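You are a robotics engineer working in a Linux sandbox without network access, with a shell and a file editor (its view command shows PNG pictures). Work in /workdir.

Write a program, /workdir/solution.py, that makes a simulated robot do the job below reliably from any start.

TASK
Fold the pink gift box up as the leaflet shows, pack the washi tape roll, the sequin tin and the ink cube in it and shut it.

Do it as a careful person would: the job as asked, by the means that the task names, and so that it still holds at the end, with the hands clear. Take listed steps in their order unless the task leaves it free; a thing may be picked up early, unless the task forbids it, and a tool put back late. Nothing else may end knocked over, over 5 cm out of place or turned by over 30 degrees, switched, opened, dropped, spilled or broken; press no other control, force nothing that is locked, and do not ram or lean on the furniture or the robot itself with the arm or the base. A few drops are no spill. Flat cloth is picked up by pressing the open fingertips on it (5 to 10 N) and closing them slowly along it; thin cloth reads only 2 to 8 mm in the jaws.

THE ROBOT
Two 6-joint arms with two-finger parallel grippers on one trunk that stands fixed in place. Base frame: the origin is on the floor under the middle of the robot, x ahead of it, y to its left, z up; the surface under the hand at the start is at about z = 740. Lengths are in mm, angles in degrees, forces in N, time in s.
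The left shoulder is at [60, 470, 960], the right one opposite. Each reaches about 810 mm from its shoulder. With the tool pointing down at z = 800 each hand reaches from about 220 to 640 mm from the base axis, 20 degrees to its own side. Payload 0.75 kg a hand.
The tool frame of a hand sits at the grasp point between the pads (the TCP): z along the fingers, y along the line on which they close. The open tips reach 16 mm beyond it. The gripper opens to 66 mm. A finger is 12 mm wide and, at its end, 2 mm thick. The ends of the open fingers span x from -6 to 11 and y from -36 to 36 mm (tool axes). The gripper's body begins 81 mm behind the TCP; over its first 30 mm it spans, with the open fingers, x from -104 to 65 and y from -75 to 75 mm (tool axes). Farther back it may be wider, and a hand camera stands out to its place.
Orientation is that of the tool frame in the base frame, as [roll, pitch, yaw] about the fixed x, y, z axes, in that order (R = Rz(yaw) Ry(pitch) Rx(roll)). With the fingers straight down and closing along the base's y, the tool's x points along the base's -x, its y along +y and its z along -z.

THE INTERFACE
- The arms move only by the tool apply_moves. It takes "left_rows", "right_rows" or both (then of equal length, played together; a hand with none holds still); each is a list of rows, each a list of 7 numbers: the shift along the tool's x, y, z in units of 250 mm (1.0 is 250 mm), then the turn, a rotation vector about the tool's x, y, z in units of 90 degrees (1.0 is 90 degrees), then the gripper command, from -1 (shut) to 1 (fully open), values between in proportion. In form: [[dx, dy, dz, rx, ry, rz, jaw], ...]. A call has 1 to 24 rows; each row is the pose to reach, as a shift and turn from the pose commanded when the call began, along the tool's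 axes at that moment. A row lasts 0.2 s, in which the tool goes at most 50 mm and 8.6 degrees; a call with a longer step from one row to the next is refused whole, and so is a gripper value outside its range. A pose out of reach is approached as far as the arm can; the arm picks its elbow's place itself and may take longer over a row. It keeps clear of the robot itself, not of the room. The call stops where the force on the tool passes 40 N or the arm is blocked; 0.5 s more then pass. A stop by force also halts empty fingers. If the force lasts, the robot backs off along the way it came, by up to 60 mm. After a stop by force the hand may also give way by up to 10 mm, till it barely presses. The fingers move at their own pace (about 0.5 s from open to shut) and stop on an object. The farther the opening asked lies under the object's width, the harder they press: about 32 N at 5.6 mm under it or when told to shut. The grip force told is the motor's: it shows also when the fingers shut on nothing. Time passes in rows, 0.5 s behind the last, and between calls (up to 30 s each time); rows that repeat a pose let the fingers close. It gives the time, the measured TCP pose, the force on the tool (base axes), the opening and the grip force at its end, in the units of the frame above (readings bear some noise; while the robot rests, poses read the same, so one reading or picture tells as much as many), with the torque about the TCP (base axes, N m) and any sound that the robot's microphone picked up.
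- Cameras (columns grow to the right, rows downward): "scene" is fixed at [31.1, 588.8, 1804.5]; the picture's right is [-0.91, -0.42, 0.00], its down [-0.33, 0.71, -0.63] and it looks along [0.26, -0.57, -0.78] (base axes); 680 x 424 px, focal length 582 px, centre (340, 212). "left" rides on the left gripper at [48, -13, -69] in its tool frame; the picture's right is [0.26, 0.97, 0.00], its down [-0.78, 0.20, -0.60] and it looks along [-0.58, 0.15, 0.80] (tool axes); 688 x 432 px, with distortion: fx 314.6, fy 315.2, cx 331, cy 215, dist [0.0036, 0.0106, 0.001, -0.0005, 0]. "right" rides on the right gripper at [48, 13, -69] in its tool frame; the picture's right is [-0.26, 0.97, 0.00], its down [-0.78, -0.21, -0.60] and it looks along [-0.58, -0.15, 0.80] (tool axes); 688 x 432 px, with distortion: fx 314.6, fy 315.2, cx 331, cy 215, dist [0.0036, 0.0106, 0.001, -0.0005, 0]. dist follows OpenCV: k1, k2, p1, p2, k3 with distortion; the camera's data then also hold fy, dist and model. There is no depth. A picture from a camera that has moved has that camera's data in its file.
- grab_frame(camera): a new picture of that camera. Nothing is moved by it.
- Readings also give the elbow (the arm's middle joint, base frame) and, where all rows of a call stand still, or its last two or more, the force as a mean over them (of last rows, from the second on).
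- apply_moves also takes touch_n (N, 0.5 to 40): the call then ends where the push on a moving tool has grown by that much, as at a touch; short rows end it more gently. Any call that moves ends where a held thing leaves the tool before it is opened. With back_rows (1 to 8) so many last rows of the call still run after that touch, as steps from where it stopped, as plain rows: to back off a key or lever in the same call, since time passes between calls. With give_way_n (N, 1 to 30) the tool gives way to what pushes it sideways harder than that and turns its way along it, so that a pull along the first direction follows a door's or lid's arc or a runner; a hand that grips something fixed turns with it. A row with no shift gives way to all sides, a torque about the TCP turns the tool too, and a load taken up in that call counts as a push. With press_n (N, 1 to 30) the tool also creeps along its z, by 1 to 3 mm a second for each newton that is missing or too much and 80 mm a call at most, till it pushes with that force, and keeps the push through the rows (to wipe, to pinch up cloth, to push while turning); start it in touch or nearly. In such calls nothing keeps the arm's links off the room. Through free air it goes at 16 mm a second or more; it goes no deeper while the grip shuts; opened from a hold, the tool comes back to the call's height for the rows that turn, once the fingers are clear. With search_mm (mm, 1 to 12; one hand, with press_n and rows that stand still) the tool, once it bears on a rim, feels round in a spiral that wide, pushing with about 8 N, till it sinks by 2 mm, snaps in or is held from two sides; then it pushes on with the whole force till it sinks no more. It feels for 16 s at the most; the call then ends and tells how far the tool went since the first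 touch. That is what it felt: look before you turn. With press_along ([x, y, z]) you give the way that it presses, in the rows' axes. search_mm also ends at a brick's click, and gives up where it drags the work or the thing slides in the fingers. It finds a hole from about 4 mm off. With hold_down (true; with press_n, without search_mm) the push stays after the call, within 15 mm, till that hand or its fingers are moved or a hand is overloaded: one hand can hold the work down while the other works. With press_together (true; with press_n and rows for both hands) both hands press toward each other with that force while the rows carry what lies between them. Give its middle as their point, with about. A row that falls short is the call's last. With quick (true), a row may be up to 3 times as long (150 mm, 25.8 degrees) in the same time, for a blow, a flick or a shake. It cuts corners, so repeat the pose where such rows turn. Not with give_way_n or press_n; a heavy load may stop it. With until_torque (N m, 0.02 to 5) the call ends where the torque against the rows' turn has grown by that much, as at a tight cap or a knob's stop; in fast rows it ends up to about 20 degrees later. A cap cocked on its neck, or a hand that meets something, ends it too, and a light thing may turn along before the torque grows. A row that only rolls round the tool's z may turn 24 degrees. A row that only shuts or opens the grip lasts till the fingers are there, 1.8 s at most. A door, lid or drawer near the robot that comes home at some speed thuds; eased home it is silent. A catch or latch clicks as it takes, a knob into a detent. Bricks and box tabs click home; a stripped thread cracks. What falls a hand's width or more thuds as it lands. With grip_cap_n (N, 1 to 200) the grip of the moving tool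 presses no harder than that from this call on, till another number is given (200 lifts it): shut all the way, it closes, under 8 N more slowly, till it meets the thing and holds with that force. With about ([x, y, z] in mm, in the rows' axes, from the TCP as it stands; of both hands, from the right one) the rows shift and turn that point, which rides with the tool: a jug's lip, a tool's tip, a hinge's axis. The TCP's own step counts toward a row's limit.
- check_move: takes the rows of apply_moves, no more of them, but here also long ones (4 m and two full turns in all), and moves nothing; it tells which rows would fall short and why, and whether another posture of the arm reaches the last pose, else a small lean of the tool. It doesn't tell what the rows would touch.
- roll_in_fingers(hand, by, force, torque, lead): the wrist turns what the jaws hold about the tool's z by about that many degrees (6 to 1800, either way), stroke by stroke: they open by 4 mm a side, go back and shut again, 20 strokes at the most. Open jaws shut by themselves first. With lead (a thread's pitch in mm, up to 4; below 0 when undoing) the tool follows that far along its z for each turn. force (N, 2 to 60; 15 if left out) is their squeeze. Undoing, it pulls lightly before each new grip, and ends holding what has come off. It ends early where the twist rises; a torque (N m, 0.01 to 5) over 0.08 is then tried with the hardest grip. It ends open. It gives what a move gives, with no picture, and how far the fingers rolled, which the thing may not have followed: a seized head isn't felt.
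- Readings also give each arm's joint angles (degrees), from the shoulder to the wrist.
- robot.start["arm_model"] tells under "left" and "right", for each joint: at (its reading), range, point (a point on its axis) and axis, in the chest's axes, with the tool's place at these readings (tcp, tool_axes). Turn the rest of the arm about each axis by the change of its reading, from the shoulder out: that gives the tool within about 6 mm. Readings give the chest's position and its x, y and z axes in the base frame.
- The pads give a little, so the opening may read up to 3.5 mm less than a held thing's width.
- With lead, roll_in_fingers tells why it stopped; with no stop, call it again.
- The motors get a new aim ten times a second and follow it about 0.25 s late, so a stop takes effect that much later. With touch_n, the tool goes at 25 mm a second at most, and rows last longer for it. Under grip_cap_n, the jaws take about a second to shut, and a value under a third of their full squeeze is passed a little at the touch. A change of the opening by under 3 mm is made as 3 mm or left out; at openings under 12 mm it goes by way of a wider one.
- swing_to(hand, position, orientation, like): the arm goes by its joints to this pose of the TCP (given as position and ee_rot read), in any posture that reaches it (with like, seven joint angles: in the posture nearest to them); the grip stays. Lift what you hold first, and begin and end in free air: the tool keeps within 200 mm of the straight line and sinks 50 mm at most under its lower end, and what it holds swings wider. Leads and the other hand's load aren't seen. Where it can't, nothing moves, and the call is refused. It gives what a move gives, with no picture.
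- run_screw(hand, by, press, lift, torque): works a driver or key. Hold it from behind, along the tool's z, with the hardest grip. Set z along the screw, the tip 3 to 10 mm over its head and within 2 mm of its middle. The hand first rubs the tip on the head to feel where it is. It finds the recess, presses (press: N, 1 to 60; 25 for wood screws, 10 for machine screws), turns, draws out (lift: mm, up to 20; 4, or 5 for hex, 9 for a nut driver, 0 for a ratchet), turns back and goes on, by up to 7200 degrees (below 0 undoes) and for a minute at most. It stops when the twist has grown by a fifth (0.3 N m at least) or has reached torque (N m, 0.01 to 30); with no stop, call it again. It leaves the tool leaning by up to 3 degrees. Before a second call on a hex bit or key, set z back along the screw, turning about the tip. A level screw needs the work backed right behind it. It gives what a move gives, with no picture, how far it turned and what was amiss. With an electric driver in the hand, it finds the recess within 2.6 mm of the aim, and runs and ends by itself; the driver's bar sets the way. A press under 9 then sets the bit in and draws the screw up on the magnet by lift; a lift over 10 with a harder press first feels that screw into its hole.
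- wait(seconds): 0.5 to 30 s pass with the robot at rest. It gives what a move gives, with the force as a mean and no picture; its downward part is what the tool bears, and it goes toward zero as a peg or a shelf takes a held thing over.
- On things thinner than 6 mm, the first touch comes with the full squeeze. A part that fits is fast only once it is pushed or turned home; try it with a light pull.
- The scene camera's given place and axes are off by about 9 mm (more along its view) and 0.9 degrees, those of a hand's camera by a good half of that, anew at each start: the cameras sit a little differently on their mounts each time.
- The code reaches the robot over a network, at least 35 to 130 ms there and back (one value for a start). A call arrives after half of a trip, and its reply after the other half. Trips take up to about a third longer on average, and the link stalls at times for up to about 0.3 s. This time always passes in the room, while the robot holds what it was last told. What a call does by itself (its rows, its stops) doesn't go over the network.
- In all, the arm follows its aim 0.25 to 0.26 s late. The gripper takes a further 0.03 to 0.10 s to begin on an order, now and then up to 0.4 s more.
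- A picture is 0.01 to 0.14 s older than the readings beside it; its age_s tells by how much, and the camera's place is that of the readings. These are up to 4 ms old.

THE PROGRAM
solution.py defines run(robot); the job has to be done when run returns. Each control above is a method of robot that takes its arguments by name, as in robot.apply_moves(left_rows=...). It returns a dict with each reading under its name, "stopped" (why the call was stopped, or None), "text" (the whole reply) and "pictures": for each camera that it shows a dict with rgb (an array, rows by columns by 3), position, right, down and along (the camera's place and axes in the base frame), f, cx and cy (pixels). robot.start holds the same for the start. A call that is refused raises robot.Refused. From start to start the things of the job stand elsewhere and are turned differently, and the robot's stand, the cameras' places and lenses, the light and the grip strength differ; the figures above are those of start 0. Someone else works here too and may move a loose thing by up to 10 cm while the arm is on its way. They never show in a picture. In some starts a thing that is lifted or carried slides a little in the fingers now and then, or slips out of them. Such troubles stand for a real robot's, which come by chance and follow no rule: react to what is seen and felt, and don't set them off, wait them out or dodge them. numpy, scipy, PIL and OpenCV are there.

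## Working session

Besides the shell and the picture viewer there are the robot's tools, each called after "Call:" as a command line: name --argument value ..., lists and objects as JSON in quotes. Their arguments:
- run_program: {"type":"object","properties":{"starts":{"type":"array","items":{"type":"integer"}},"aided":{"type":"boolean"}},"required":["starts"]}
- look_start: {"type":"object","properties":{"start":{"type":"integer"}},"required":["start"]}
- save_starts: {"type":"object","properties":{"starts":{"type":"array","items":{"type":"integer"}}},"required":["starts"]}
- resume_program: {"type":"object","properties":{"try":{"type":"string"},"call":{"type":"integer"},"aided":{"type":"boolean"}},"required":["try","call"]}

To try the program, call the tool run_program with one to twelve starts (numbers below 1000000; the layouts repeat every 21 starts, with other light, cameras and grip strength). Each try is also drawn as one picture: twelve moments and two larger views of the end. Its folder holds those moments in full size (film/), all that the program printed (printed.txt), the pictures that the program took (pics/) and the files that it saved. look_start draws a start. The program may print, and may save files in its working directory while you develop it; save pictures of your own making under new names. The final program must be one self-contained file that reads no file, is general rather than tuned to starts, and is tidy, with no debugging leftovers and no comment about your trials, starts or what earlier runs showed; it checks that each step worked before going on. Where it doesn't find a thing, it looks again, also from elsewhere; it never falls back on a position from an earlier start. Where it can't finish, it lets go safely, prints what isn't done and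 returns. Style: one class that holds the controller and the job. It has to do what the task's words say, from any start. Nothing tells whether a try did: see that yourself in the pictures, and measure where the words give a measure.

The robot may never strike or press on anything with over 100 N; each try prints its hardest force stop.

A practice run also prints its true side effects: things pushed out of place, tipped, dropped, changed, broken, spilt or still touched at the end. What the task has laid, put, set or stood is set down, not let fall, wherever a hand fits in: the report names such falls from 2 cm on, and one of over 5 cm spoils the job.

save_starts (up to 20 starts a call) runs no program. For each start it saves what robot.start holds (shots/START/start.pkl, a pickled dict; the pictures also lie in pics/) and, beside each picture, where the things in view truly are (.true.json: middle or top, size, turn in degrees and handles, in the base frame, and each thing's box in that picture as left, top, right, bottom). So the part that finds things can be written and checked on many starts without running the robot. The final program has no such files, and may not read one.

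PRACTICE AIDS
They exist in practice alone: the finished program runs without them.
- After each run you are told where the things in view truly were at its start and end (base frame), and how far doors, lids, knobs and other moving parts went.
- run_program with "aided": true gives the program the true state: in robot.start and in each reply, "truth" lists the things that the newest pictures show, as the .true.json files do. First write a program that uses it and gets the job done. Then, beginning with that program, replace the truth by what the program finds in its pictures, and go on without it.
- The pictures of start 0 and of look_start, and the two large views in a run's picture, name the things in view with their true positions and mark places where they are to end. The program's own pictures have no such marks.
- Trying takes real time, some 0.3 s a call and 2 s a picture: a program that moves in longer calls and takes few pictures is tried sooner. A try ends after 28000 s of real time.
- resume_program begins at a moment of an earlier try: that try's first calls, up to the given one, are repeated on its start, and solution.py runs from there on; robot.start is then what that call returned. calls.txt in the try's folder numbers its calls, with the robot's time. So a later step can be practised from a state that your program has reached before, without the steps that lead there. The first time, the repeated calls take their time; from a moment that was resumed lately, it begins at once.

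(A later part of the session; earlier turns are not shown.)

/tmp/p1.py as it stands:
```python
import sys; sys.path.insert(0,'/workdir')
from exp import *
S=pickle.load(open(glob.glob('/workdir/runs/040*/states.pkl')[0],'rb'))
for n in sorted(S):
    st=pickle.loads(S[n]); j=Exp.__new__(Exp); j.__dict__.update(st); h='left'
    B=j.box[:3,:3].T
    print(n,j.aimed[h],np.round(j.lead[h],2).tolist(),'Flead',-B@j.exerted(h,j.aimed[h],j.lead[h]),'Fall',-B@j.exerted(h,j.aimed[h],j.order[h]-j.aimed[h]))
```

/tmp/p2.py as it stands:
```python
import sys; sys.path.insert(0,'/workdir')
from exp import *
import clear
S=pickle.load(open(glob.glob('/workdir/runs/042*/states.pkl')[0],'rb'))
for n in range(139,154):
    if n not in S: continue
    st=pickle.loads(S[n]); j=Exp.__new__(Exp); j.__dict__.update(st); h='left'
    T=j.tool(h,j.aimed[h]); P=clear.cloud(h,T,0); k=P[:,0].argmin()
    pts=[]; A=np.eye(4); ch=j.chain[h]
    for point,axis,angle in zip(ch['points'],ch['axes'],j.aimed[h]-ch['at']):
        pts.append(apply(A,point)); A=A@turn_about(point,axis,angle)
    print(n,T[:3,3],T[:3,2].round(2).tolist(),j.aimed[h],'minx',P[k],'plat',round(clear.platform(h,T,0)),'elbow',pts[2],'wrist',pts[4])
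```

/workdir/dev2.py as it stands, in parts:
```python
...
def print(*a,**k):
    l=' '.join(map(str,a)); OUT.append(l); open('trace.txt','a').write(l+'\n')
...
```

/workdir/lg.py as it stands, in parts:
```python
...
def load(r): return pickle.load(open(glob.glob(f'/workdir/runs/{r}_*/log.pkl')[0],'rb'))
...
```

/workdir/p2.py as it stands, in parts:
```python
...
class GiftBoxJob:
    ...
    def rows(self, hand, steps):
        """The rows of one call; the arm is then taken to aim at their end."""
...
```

```bash
cd /workdir && cat > an7.py <<'E'
import json,glob,sys,pickle,cv2,numpy as np
run=sys.argv[1]; rows=[]
for s,ks in [(int(a.split(':')[0]),map(int,a.split(':')[1].split(','))) for a in sys.argv[2:]]:
    R=[json.loads(l) for l in open(f'runs/{run}_start{s}/trials.jsonl')]; L={e['n']:e for e in pickle.load(open(f'runs/{run}_start{s}/log.pkl','rb'))}
    for k in ks:
        r=R[k]; ims=[]
        print(s,k,r['squeeze'],r['bias'],r['box'])
        for t in r:
            if isinstance(r[t],dict):
                d=r[t]; print('   ',t,f"op{d['op']} g{d['grip']:.0f} F{d['F']} M{d['M'][0]} A{d['A']} B{d['B']}",d.get('true',''),d.get('place',''))
                if 'n' in d:
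                    im=L[d['n']]['view']['rgb'][120:400,150:600].copy(); cv2.putText(im,f'{s}/{k} {t}',(5,20),0,.6,(255,0,0),2); ims.append(im)
        rows.append(np.hstack((ims+[ims[0]*0])[:2]))
cv2.imwrite('v/pinch.png',np.vstack(rows)[...,::-1])
E
python an7.py 079 7:0,4 8:0 11:0 6:0
```

```text
7 0 8 0 [453.1, 45.8, -6.7]
    hover op56.0 g0 F[0.9, 0.5, 2.0] M-0.17 A[-0.6, -8.7, 8.2] B[-0.5, 47.1, 3.8]  
    press op55.3 g0 F[-1.9, -2.3, 14.0] M-0.01 A[1.2, -6.5, 3.1] B[0.6, 48.7, 0.3]  
    close op51.1 g7 F[-0.2, 1.4, 17.2] M-0.32 A[1.2, -4.2, 2.8] B[1.1, 46.8, 0.3] 0.2 [451.5, 45.9, -7.4]
    t0 op35.8 g1 F[-1.7, -1.7, 14.0] M-0.31 A[3.4, 0.6, 3.1] B[3.8, 35.7, 10.0] 0.4 [446.5, 47.9, -7.4]
7 4 8 -1.2 [418.5, 52.9, 3.5]
    hover op56.2 g0 F[-0.7, -0.5, 0.8] M-0.1 A[5.5, -7.7, 5.9] B[5.4, 48.3, 1.1]  
    press op56.5 g1 F[4.7, 0.1, 18.9] M-0.68 A[4.6, -8.2, 2.5] B[5.2, 48.2, -1.2]  
    close op51.3 g7 F[1.7, -1.2, 18.8] M-0.38 A[4.8, -7.5, 2.7] B[5.3, 43.7, -0.9] 0.3 [419.5, 50.9, 3.6]
    t0 op39.6 g0 F[0.3, -1.0, 16.4] M-0.35 A[6.5, -5.0, 3.1] B[6.8, 33.9, 10.6] 0.1 [417.5, 50.9, 2.6]
8 0 8 0 [421.0, 34.2, 9.1]
    hover op55.9 g0 F[-0.7, -0.5, 2.7] M0.04 A[0.3, -6.7, 8.0] B[0.5, 49.1, 4.0]  
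    press op55.8 g0 F[6.9, 3.4, 22.7] M-0.51 A[1.8, -6.6, 2.9] B[1.4, 49.1, 0.7]  
    close op50.7 g6 F[4.5, 1.1, 23.4] M-0.15 A[1.7, -6.2, 3.0] B[1.9, 44.4, 0.8] 0.1 [420.3, 33.5, 9.2]
    t0 op36.7 g1 F[-0.6, -1.6, 15.0] M-0.43 A[3.0, -4.3, 3.5] B[3.1, 31.7, 10.6] 0.1 [418.3, 34.5, 9.2]
11 0 8 0 [424.9, 48.2, 2.6]
    hover op55.9 g0 F[4.8, 1.9, 2.1] M0.04 A[-0.3, -6.5, 8.7] B[0.1, 49.2, 4.3]  
    press op55.9 g0 F[3.6, 1.0, 23.3] M-0.12 A[0.7, -5.9, 3.1] B[0.6, 49.9, 0.6]  
    close op55.4 g6 F[5.6, 2.7, 23.2] M-0.25 A[0.7, -5.6, 3.1] B[0.6, 49.8, 0.7] 0.1 [424.2, 48.6, 2.7]
    t0 op32.2 g1 F[-1.1, -3.8, 14.7] M-0.15 A[2.1, -1.4, 3.6] B[2.4, 30.2, 9.9] 0.5 [420.2, 50.6, 2.7]
6 0 8 0 [416.0, 46.5, 3.5]
    hover op56.0 g0 F[2.7, 2.1, 1.8] M0.13 A[0.2, -6.6, 7.9] B[0.1, 49.2, 3.7]  
    press op56.0 g0 F[4.6, 3.0, 19.8] M-0.49 A[0.3, -6.6, 3.3] B[0.4, 49.3, 0.7]  
    close op50.7 g8 F[4.9, 3.5, 19.5] M-0.55 A[0.4, -6.4, 3.3] B[1.1, 44.2, 0.9] 0.5 [415.6, 46.7, 2.6]
    t0 op50.0 g6 F[5.3, 4.1, 20.4] M-0.74 A[-0.1, -6.1, 3.5] B[0.7, 42.9, 13.2] 16.2 [415.6, 46.7, 2.6]
```

View /workdir/v/pinch.png

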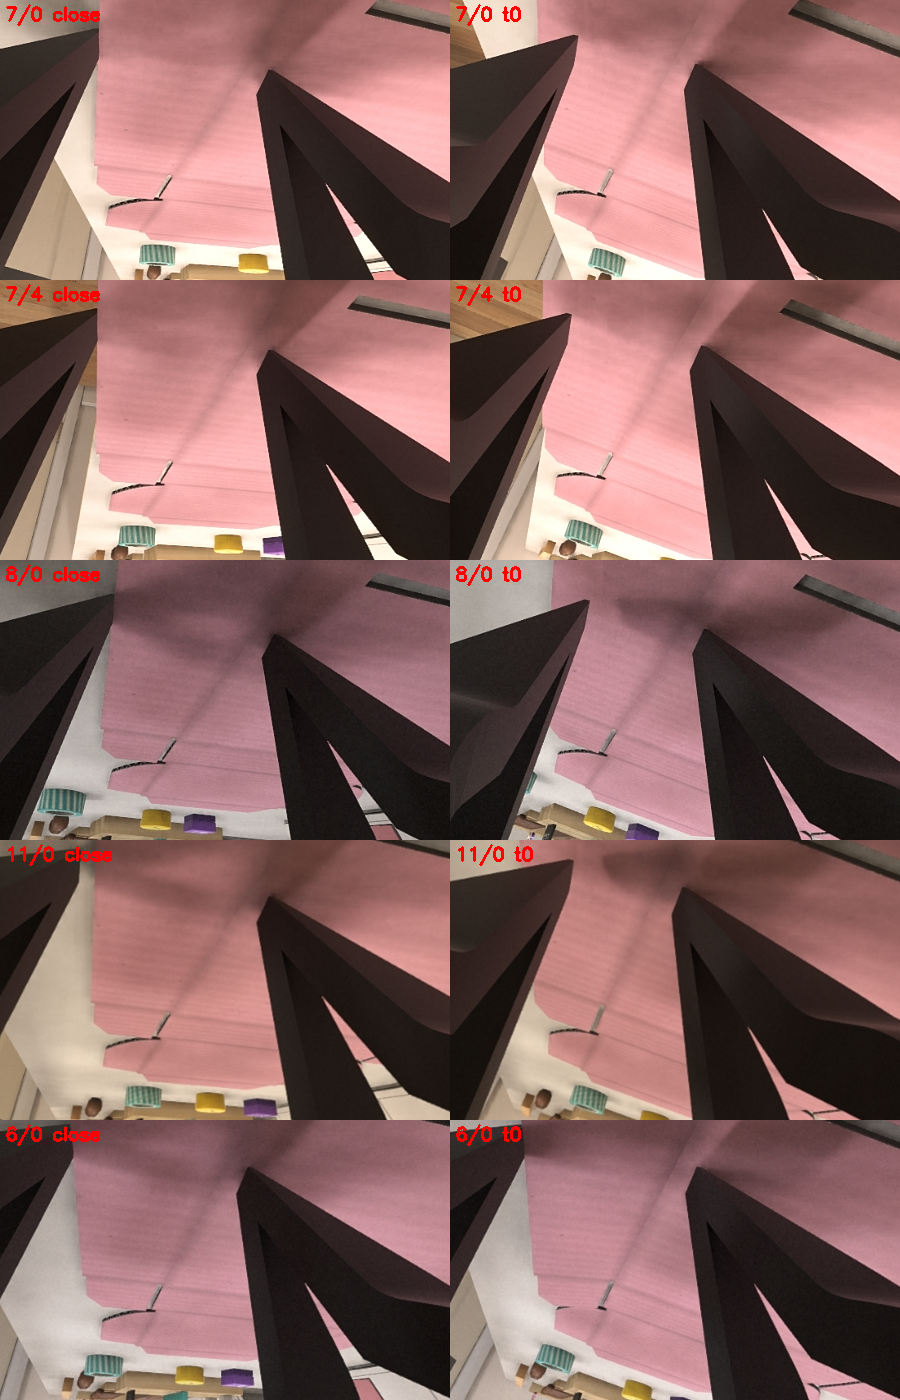

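```bash
cd /workdir && cat > an6.py <<'E'
import json,glob,sys,collections
R=[]
for s in range(21):
    for f in glob.glob(f'runs/{sys.argv[1]}_start{s}/trials.jsonl'):
        for l in open(f):
            r=dict(json.loads(l),s=s); last=[r[t] for t in r if t[0]=='t' and isinstance(r[t],dict)][-1]; r['last']=last
            r['lift']=(last.get('true') or 0)-(r['close']['true'] or 0); r['good']=r['lift']>7; R.append(r)
for side in ('near side','far side'):
    print(side)
    for s in sorted({r['s'] for r in R}):
        print(' ',s,' '.join(f"{'OK' if r['good'] else '--'}({r['squeeze']},{r['bias']:.0f},{r['parts']}|{r['close']['true']:.0f}+{r['lift']:.0f} op{r['last']['op']:.0f} Fy{r['close']['F'][1]:.0f})" for r in R if r['s']==s and r['name']==side))
    for k in('squeeze','bias','parts'):
        c=collections.defaultdict(list)
        for r in R:
            if r['name']==side and (r['close']['true'] or 0)<1.5: c[r[k]].append(r['good'])
        print('  ',k,{v:f'{sum(x)}/{len(x)}' for v,x in sorted(c.items())})
E
python an6.py 079
```

```text
near side
  0 OK(8,0,1|0+17 op52 Fy2) OK(5,0,1|3+15 op49 Fy2) OK(8,0,1|5+14 op50 Fy1) OK(12,-1,3|6+16 op48 Fy3) OK(8,0,1|5+16 op49 Fy2)
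  1 --(8,0,1|0+1 op20 Fy1) --(5,-1,3|1+-1 op26 Fy4) OK(5,-1,3|0+15 op47 Fy4) OK(8,0,1|2+14 op47 Fy1) OK(12,-1,3|2+16 op45 Fy3)
  2 OK(8,0,1|0+16 op50 Fy4) OK(8,0,3|4+14 op50 Fy5) OK(8,-1,3|4+15 op47 Fy4) OK(5,0,1|6+16 op51 Fy3) OK(12,-1,3|8+15 op42 Fy5)
  3 OK(8,0,1|0+16 op50 Fy2) OK(12,-1,3|2+15 op41 Fy3) OK(5,0,3|2+15 op50 Fy1) OK(5,-1,3|3+16 op49 Fy3) OK(8,-1,3|5+16 op47 Fy2)
  4 --(8,0,1|-0+0 op0 Fy2) --(5,-1,3|0+0 op31 Fy1) OK(12,-1,1|0+14 op44 Fy3) OK(12,0,1|1+14 op48 Fy1) OK(12,0,1|0+16 op49 Fy1)
  5 OK(8,0,1|0+15 op48 Fy4) OK(12,-1,3|2+18 op50 Fy0) OK(5,-1,1|5+12 op50 Fy5) OK(8,0,3|5+16 op50 Fy1) OK(12,0,3|7+16 op49 Fy1)
  6 OK(8,0,1|0+16 op50 Fy4) OK(12,0,3|3+16 op48 Fy1) OK(8,-1,3|3+16 op48 Fy1) OK(8,-1,3|6+15 op45 Fy2) OK(5,-1,3|7+13 op46 Fy3)
  7 --(8,0,1|0+0 op36 Fy1) --(5,-1,3|0+-0 op15 Fy0) --(8,-1,1|0+-0 op40 Fy-1) --(5,0,1|0+0 op33 Fy-1) --(8,-1,1|0+0 op25 Fy-1)
  8 --(8,0,1|0+0 op37 Fy1) --(5,0,1|0+0 op30 Fy2) --(5,-1,3|0+0 op18 Fy2) --(8,0,1|0+-0 op44 Fy1) --(8,-1,1|0+0 op33 Fy2)
  9 OK(8,0,1|0+16 op52 Fy3) --(5,0,3|2+-0 op36 Fy2) OK(8,-1,1|1+16 op46 Fy4) OK(5,0,3|3+16 op52 Fy0) OK(8,-1,3|5+15 op46 Fy3)
  10 OK(8,0,1|0+15 op48 Fy1) OK(8,0,1|0+16 op51 Fy0) OK(12,-1,3|2+17 op49 Fy-0) OK(8,-1,1|5+17 op48 Fy-0) OK(8,0,1|8+16 op50 Fy-1)
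  11 --(8,0,1|0+0 op32 Fy3) --(5,-1,3|0+1 op25 Fy3) OK(8,0,1|1+16 op49 Fy0) OK(8,0,1|4+15 op48 Fy4) OK(5,-1,1|6+15 op48 Fy1)
   squeeze {5: '1/8', 8: '10/19', 12: '3/3'}
   bias {-1.2: '3/11', 0: '11/19'}
   parts {1: '13/24', 3: '1/6'}
far side
  0 OK(8,0,1|0+14 op50 Fy13) OK(8,-1,3|0+15 op50 Fy4) OK(12,0,3|0+15 op51 Fy13) OK(8,0,1|1+15 op50 Fy8) OK(8,-1,3|2+14 op50 Fy11)
  1 OK(8,0,1|0+15 op51 Fy9) OK(12,-1,3|0+14 op48 Fy5) OK(5,-1,3|1+14 op50 Fy5) --(8,-1,3|1+2 op30 Fy3) OK(12,0,3|3+15 op51 Fy6)
  2 OK(8,0,1|0+16 op52 Fy12) OK(8,0,3|2+15 op51 Fy10) OK(5,0,3|3+16 op54 Fy6) OK(8,0,1|4+16 op52 Fy9) OK(8,-1,3|5+15 op52 Fy7)
  3 OK(8,0,1|0+16 op51 Fy7) OK(12,0,3|2+15 op50 Fy9) OK(8,0,3|2+16 op50 Fy6) OK(5,0,3|4+15 op49 Fy8) OK(5,0,1|5+16 op51 Fy8)
  4 OK(8,0,1|0+15 op51 Fy10) OK(5,0,3|0+14 op50 Fy3) OK(12,0,1|1+15 op50 Fy10) OK(12,-1,3|2+15 op51 Fy8) OK(5,-1,3|3+15 op51 Fy12)
  5 OK(8,0,1|0+16 op52 Fy9) OK(5,0,1|2+15 op50 Fy10) OK(8,-1,3|2+15 op50 Fy4) OK(12,0,3|3+16 op52 Fy6) OK(8,-1,1|4+16 op51 Fy11)
  6 OK(8,0,1|0+15 op52 Fy10) OK(12,-1,3|0+16 op52 Fy12) OK(12,-1,1|2+15 op50 Fy11) OK(5,-1,1|3+15 op51 Fy11) OK(5,-1,3|4+15 op52 Fy11)
  7 OK(8,0,1|0+15 op52 Fy10) OK(8,-1,3|1+15 op52 Fy10) OK(12,-1,1|2+14 op48 Fy10) OK(5,0,1|2+14 op52 Fy9) OK(5,-1,1|3+15 op51 Fy10)
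  8 OK(8,0,1|0+16 op52 Fy11) OK(8,0,3|1+16 op52 Fy10) OK(5,-1,3|2+16 op52 Fy9) OK(12,-1,1|3+15 op51 Fy8) OK(8,-1,1|4+15 op50 Fy5)
  9 OK(8,0,1|0+15 op51 Fy10) OK(12,-1,1|1+14 op50 Fy9) OK(12,-1,3|1+14 op50 Fy12) OK(8,0,1|1+15 op50 Fy8) OK(8,0,3|2+15 op52 Fy3)
  10 OK(8,0,1|1+15 op51 Fy9) OK(8,0,3|2+15 op50 Fy8) OK(8,0,1|2+16 op52 Fy8) OK(12,-1,1|4+15 op50 Fy9) OK(8,-1,3|4+15 op51 Fy11)
  11 OK(8,0,1|0+15 op51 Fy11) OK(12,0,1|1+15 op51 Fy9) OK(12,0,3|2+16 op53 Fy11) OK(8,0,3|3+15 op51 Fy4) OK(5,-1,1|4+16 op51 Fy2)
   squeeze {5: '2/2', 8: '17/18', 12: '7/7'}
   bias {-1.2: '7/8', 0: '19/19'}
   parts {1: '17/17', 3: '9/10'}
```

```bash
cd /workdir && grep -B5 -A2 "failed\|Trying" runs/079_start1/trace.txt | cut -c1-200; grep -n "stop\|force" runs/079_start1/calls.txt | head -5 | cut -c1-250; grep -h "bring:" runs/079_start1/trace.txt | head -28 | cut -c1-70 | paste - - 
```

```text
  #31 bring:1070 l [1, 2, 11] F [-2, 6, 3] op 0.0 26	  #31 bring:1070 r [0, -193, 12] F [-5, -1, 3] op 0.0 26
  #32 bring:1071 l [0, 5, 3] F [-3, 10, 17] op 0.0 26	  #32 bring:1071 r [0, -194, 3] F [-11, -4, 20] op 0.0 25
  #33 bring:1080 l [0, 18, 3] F [1, -11, 13] op 0.0 25	  #33 bring:1080 r [-5, -189, 3] F [8, -2, 14] op 0.0 26
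  #34 bring:1080 l [1, 16, 3] F [-1, -9, 13] op 0.0 25	  #34 bring:1080 r [-4, -194, 3] F [8, -4, 14] op 0.0 25
  #35 bring:1080 l [2, 15, 3] F [-3, -8, 13] op 0.0 25	  #35 bring:1080 r [-2, -196, 3] F [10, -6, 13] op 0.0 26
  #36 bring:1080 l [1, 11, 3] F [-10, 6, 21] op 0.0 25	  #36 bring:1080 r [-3, -187, 3] F [-1, -7, 14] op 0.0 26
  #37 bring:1080 l [9, 15, 3] F [-3, -9, 12] op 0.0 25	  #37 bring:1080 r [-8, -183, 3] F [7, -2, 12] op 0.0 25
  #38 bring:1080 l [13, 9, 3] F [-11, 4, 15] op 0.0 25	  #38 bring:1080 r [1, -191, 3] F [2, -2, 12] op 0.0 26
  #39 bring:1080 l [11, 9, 3] F [-7, 3, 13] op 0.0 26	  #39 bring:1080 r [3, -192, 3] F [-5, -6, 12] op 0.0 26
  #40 bring:1080 l [-7, 6, 3] F [7, 1, 13] op 0.0 25	  #40 bring:1080 r [-2, -195, 3] F [2, 0, 14] op 0.0 25
  #41 bring:1091 l [-5, 34, 78] F [4, -5, -3] op 0.0 26	  #41 bring:1091 r [-7, -224, 76] F [5, 3, -3] op 0.0 26
  #62 bring:1070 l [0, 2, 12] F [-4, 6, 3] op 0.0 23	  #62 bring:1070 r [1, -193, 13] F [-4, -2, 3] op 0.0 26
  #63 bring:1071 l [-2, 5, 3] F [-6, 12, 19] op 0.0 23	  #63 bring:1071 r [-1, -193, 3] F [-8, -6, 16] op 0.0 26
  #64 bring:1080 l [2, 5, 3] F [-8, 5, 18] op 0.0 23	  #64 bring:1080 r [5, -190, 3] F [-8, -7, 15] op 0.0 26
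```

```bash
cd /workdir && ls runs/079_start1; sed -n 46,58p runs/079_start1/calls.txt | cut -c1-160; python an7.py 079 1:0,2 | cut -c1-170
```

```text
calls.pkl
calls.txt
film
film.png
log.pkl
pics
printed.txt
solution.py
states.pkl
trace.txt
trials.jsonl
46 92.9 s apply_moves
47 94.0 s apply_moves
48 95.0 s apply_moves
49 97.0 s apply_moves
50 98.2 s apply_moves
51 98.2 s grab_frame
52 101.7 s apply_moves
53 101.7 s grab_frame
54 104.2 s apply_moves
55 107.4 s apply_moves
56 108.8 s apply_moves
57 110.5 s apply_moves
58 110.6 s grab_frame
1 0 8 0 [409.1, 33.9, 8.7]
    hover op55.6 g0 F[-0.4, -0.9, 2.5] M0.04 A[-0.2, -6.5, 8.3] B[-0.2, 48.9, 4.1]  
    press op55.6 g0 F[3.1, 1.3, 20.0] M-0.62 A[2.3, -5.8, 2.7] B[2.4, 49.7, 0.0]  
    close op49.8 g9 F[2.9, 0.6, 20.5] M-0.36 A[2.6, -5.1, 2.5] B[3.1, 44.7, -0.0] 0.2 [408.9, 34.5, 8.2]
    t0 op20.4 g0 F[2.0, -1.2, 15.3] M-0.33 A[8.1, 2.9, 3.1] B[8.0, 22.9, 7.2] 1.1 [401.9, 36.5, 7.2]
1 2 5 -1.2 [417.1, 43.9, 6.2]
    hover op56.0 g0 F[-3.8, -1.3, -3.7] M-0.14 A[-1.0, -7.1, 9.2] B[-1.0, 48.6, 4.1]  
    press op55.6 g0 F[4.6, 2.1, 21.0] M0.52 A[3.7, -6.1, 3.3] B[2.9, 49.4, 0.1]  
    close op49.6 g4 F[5.6, 4.0, 25.1] M0.21 A[2.5, -0.2, 3.0] B[2.6, 49.3, 0.1] 1.0 [412.9, 43.5, 7.2]
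    t0 op48.2 g7 F[6.7, 4.1, 22.7] M-0.72 A[6.6, 2.7, 2.8] B[7.9, 50.9, 3.9]  
    t1 op48.0 g6 F[7.7, 4.5, 23.1] M-0.74 A[6.7, 2.8, 2.8] B[7.9, 50.4, 8.3]  
    t2 op25.8 g1 F[0.3, -2.0, 15.3] M-0.16 A[7.4, 6.6, 3.3] B[7.5, 31.9, 8.4] 0.1 [406.9, 45.5, 6.2]
```

```bash
cd /workdir && ls && wc -l p1.py p2.py main.py
```

```text
V.pkl
__pycache__
an1.pkl
an1.py
an2.py
an3.py
an4.py
an5.py
an6.py
an7.py
build.sh
clear.py
core.py
dev.py
dev2.py
dry.py
dry2.py
e022.py
exp.py
f1.py
f2.py
f3.py
f4.py
f5.py
feas.py
geo.py
it.py
job.py
job_075.py
job_table_order.py
kin.py
lg.py
main.py
off.py
old_solution_075.py
p1.py
p2.py
pics
reach.py
rect.py
runs
s_ears.py
sheet.py
shots
solution.py
st_cal.pkl
start0
t1.py
t2.py
t3.py
tab.py
tab2.py
tmpl.py
top.py
v
vis.py
vt.py
vt2.py
vt3.py
x_pinch.py
   619 p1.py
  1108 p2.py
  1727 main.py
  3454 total
```

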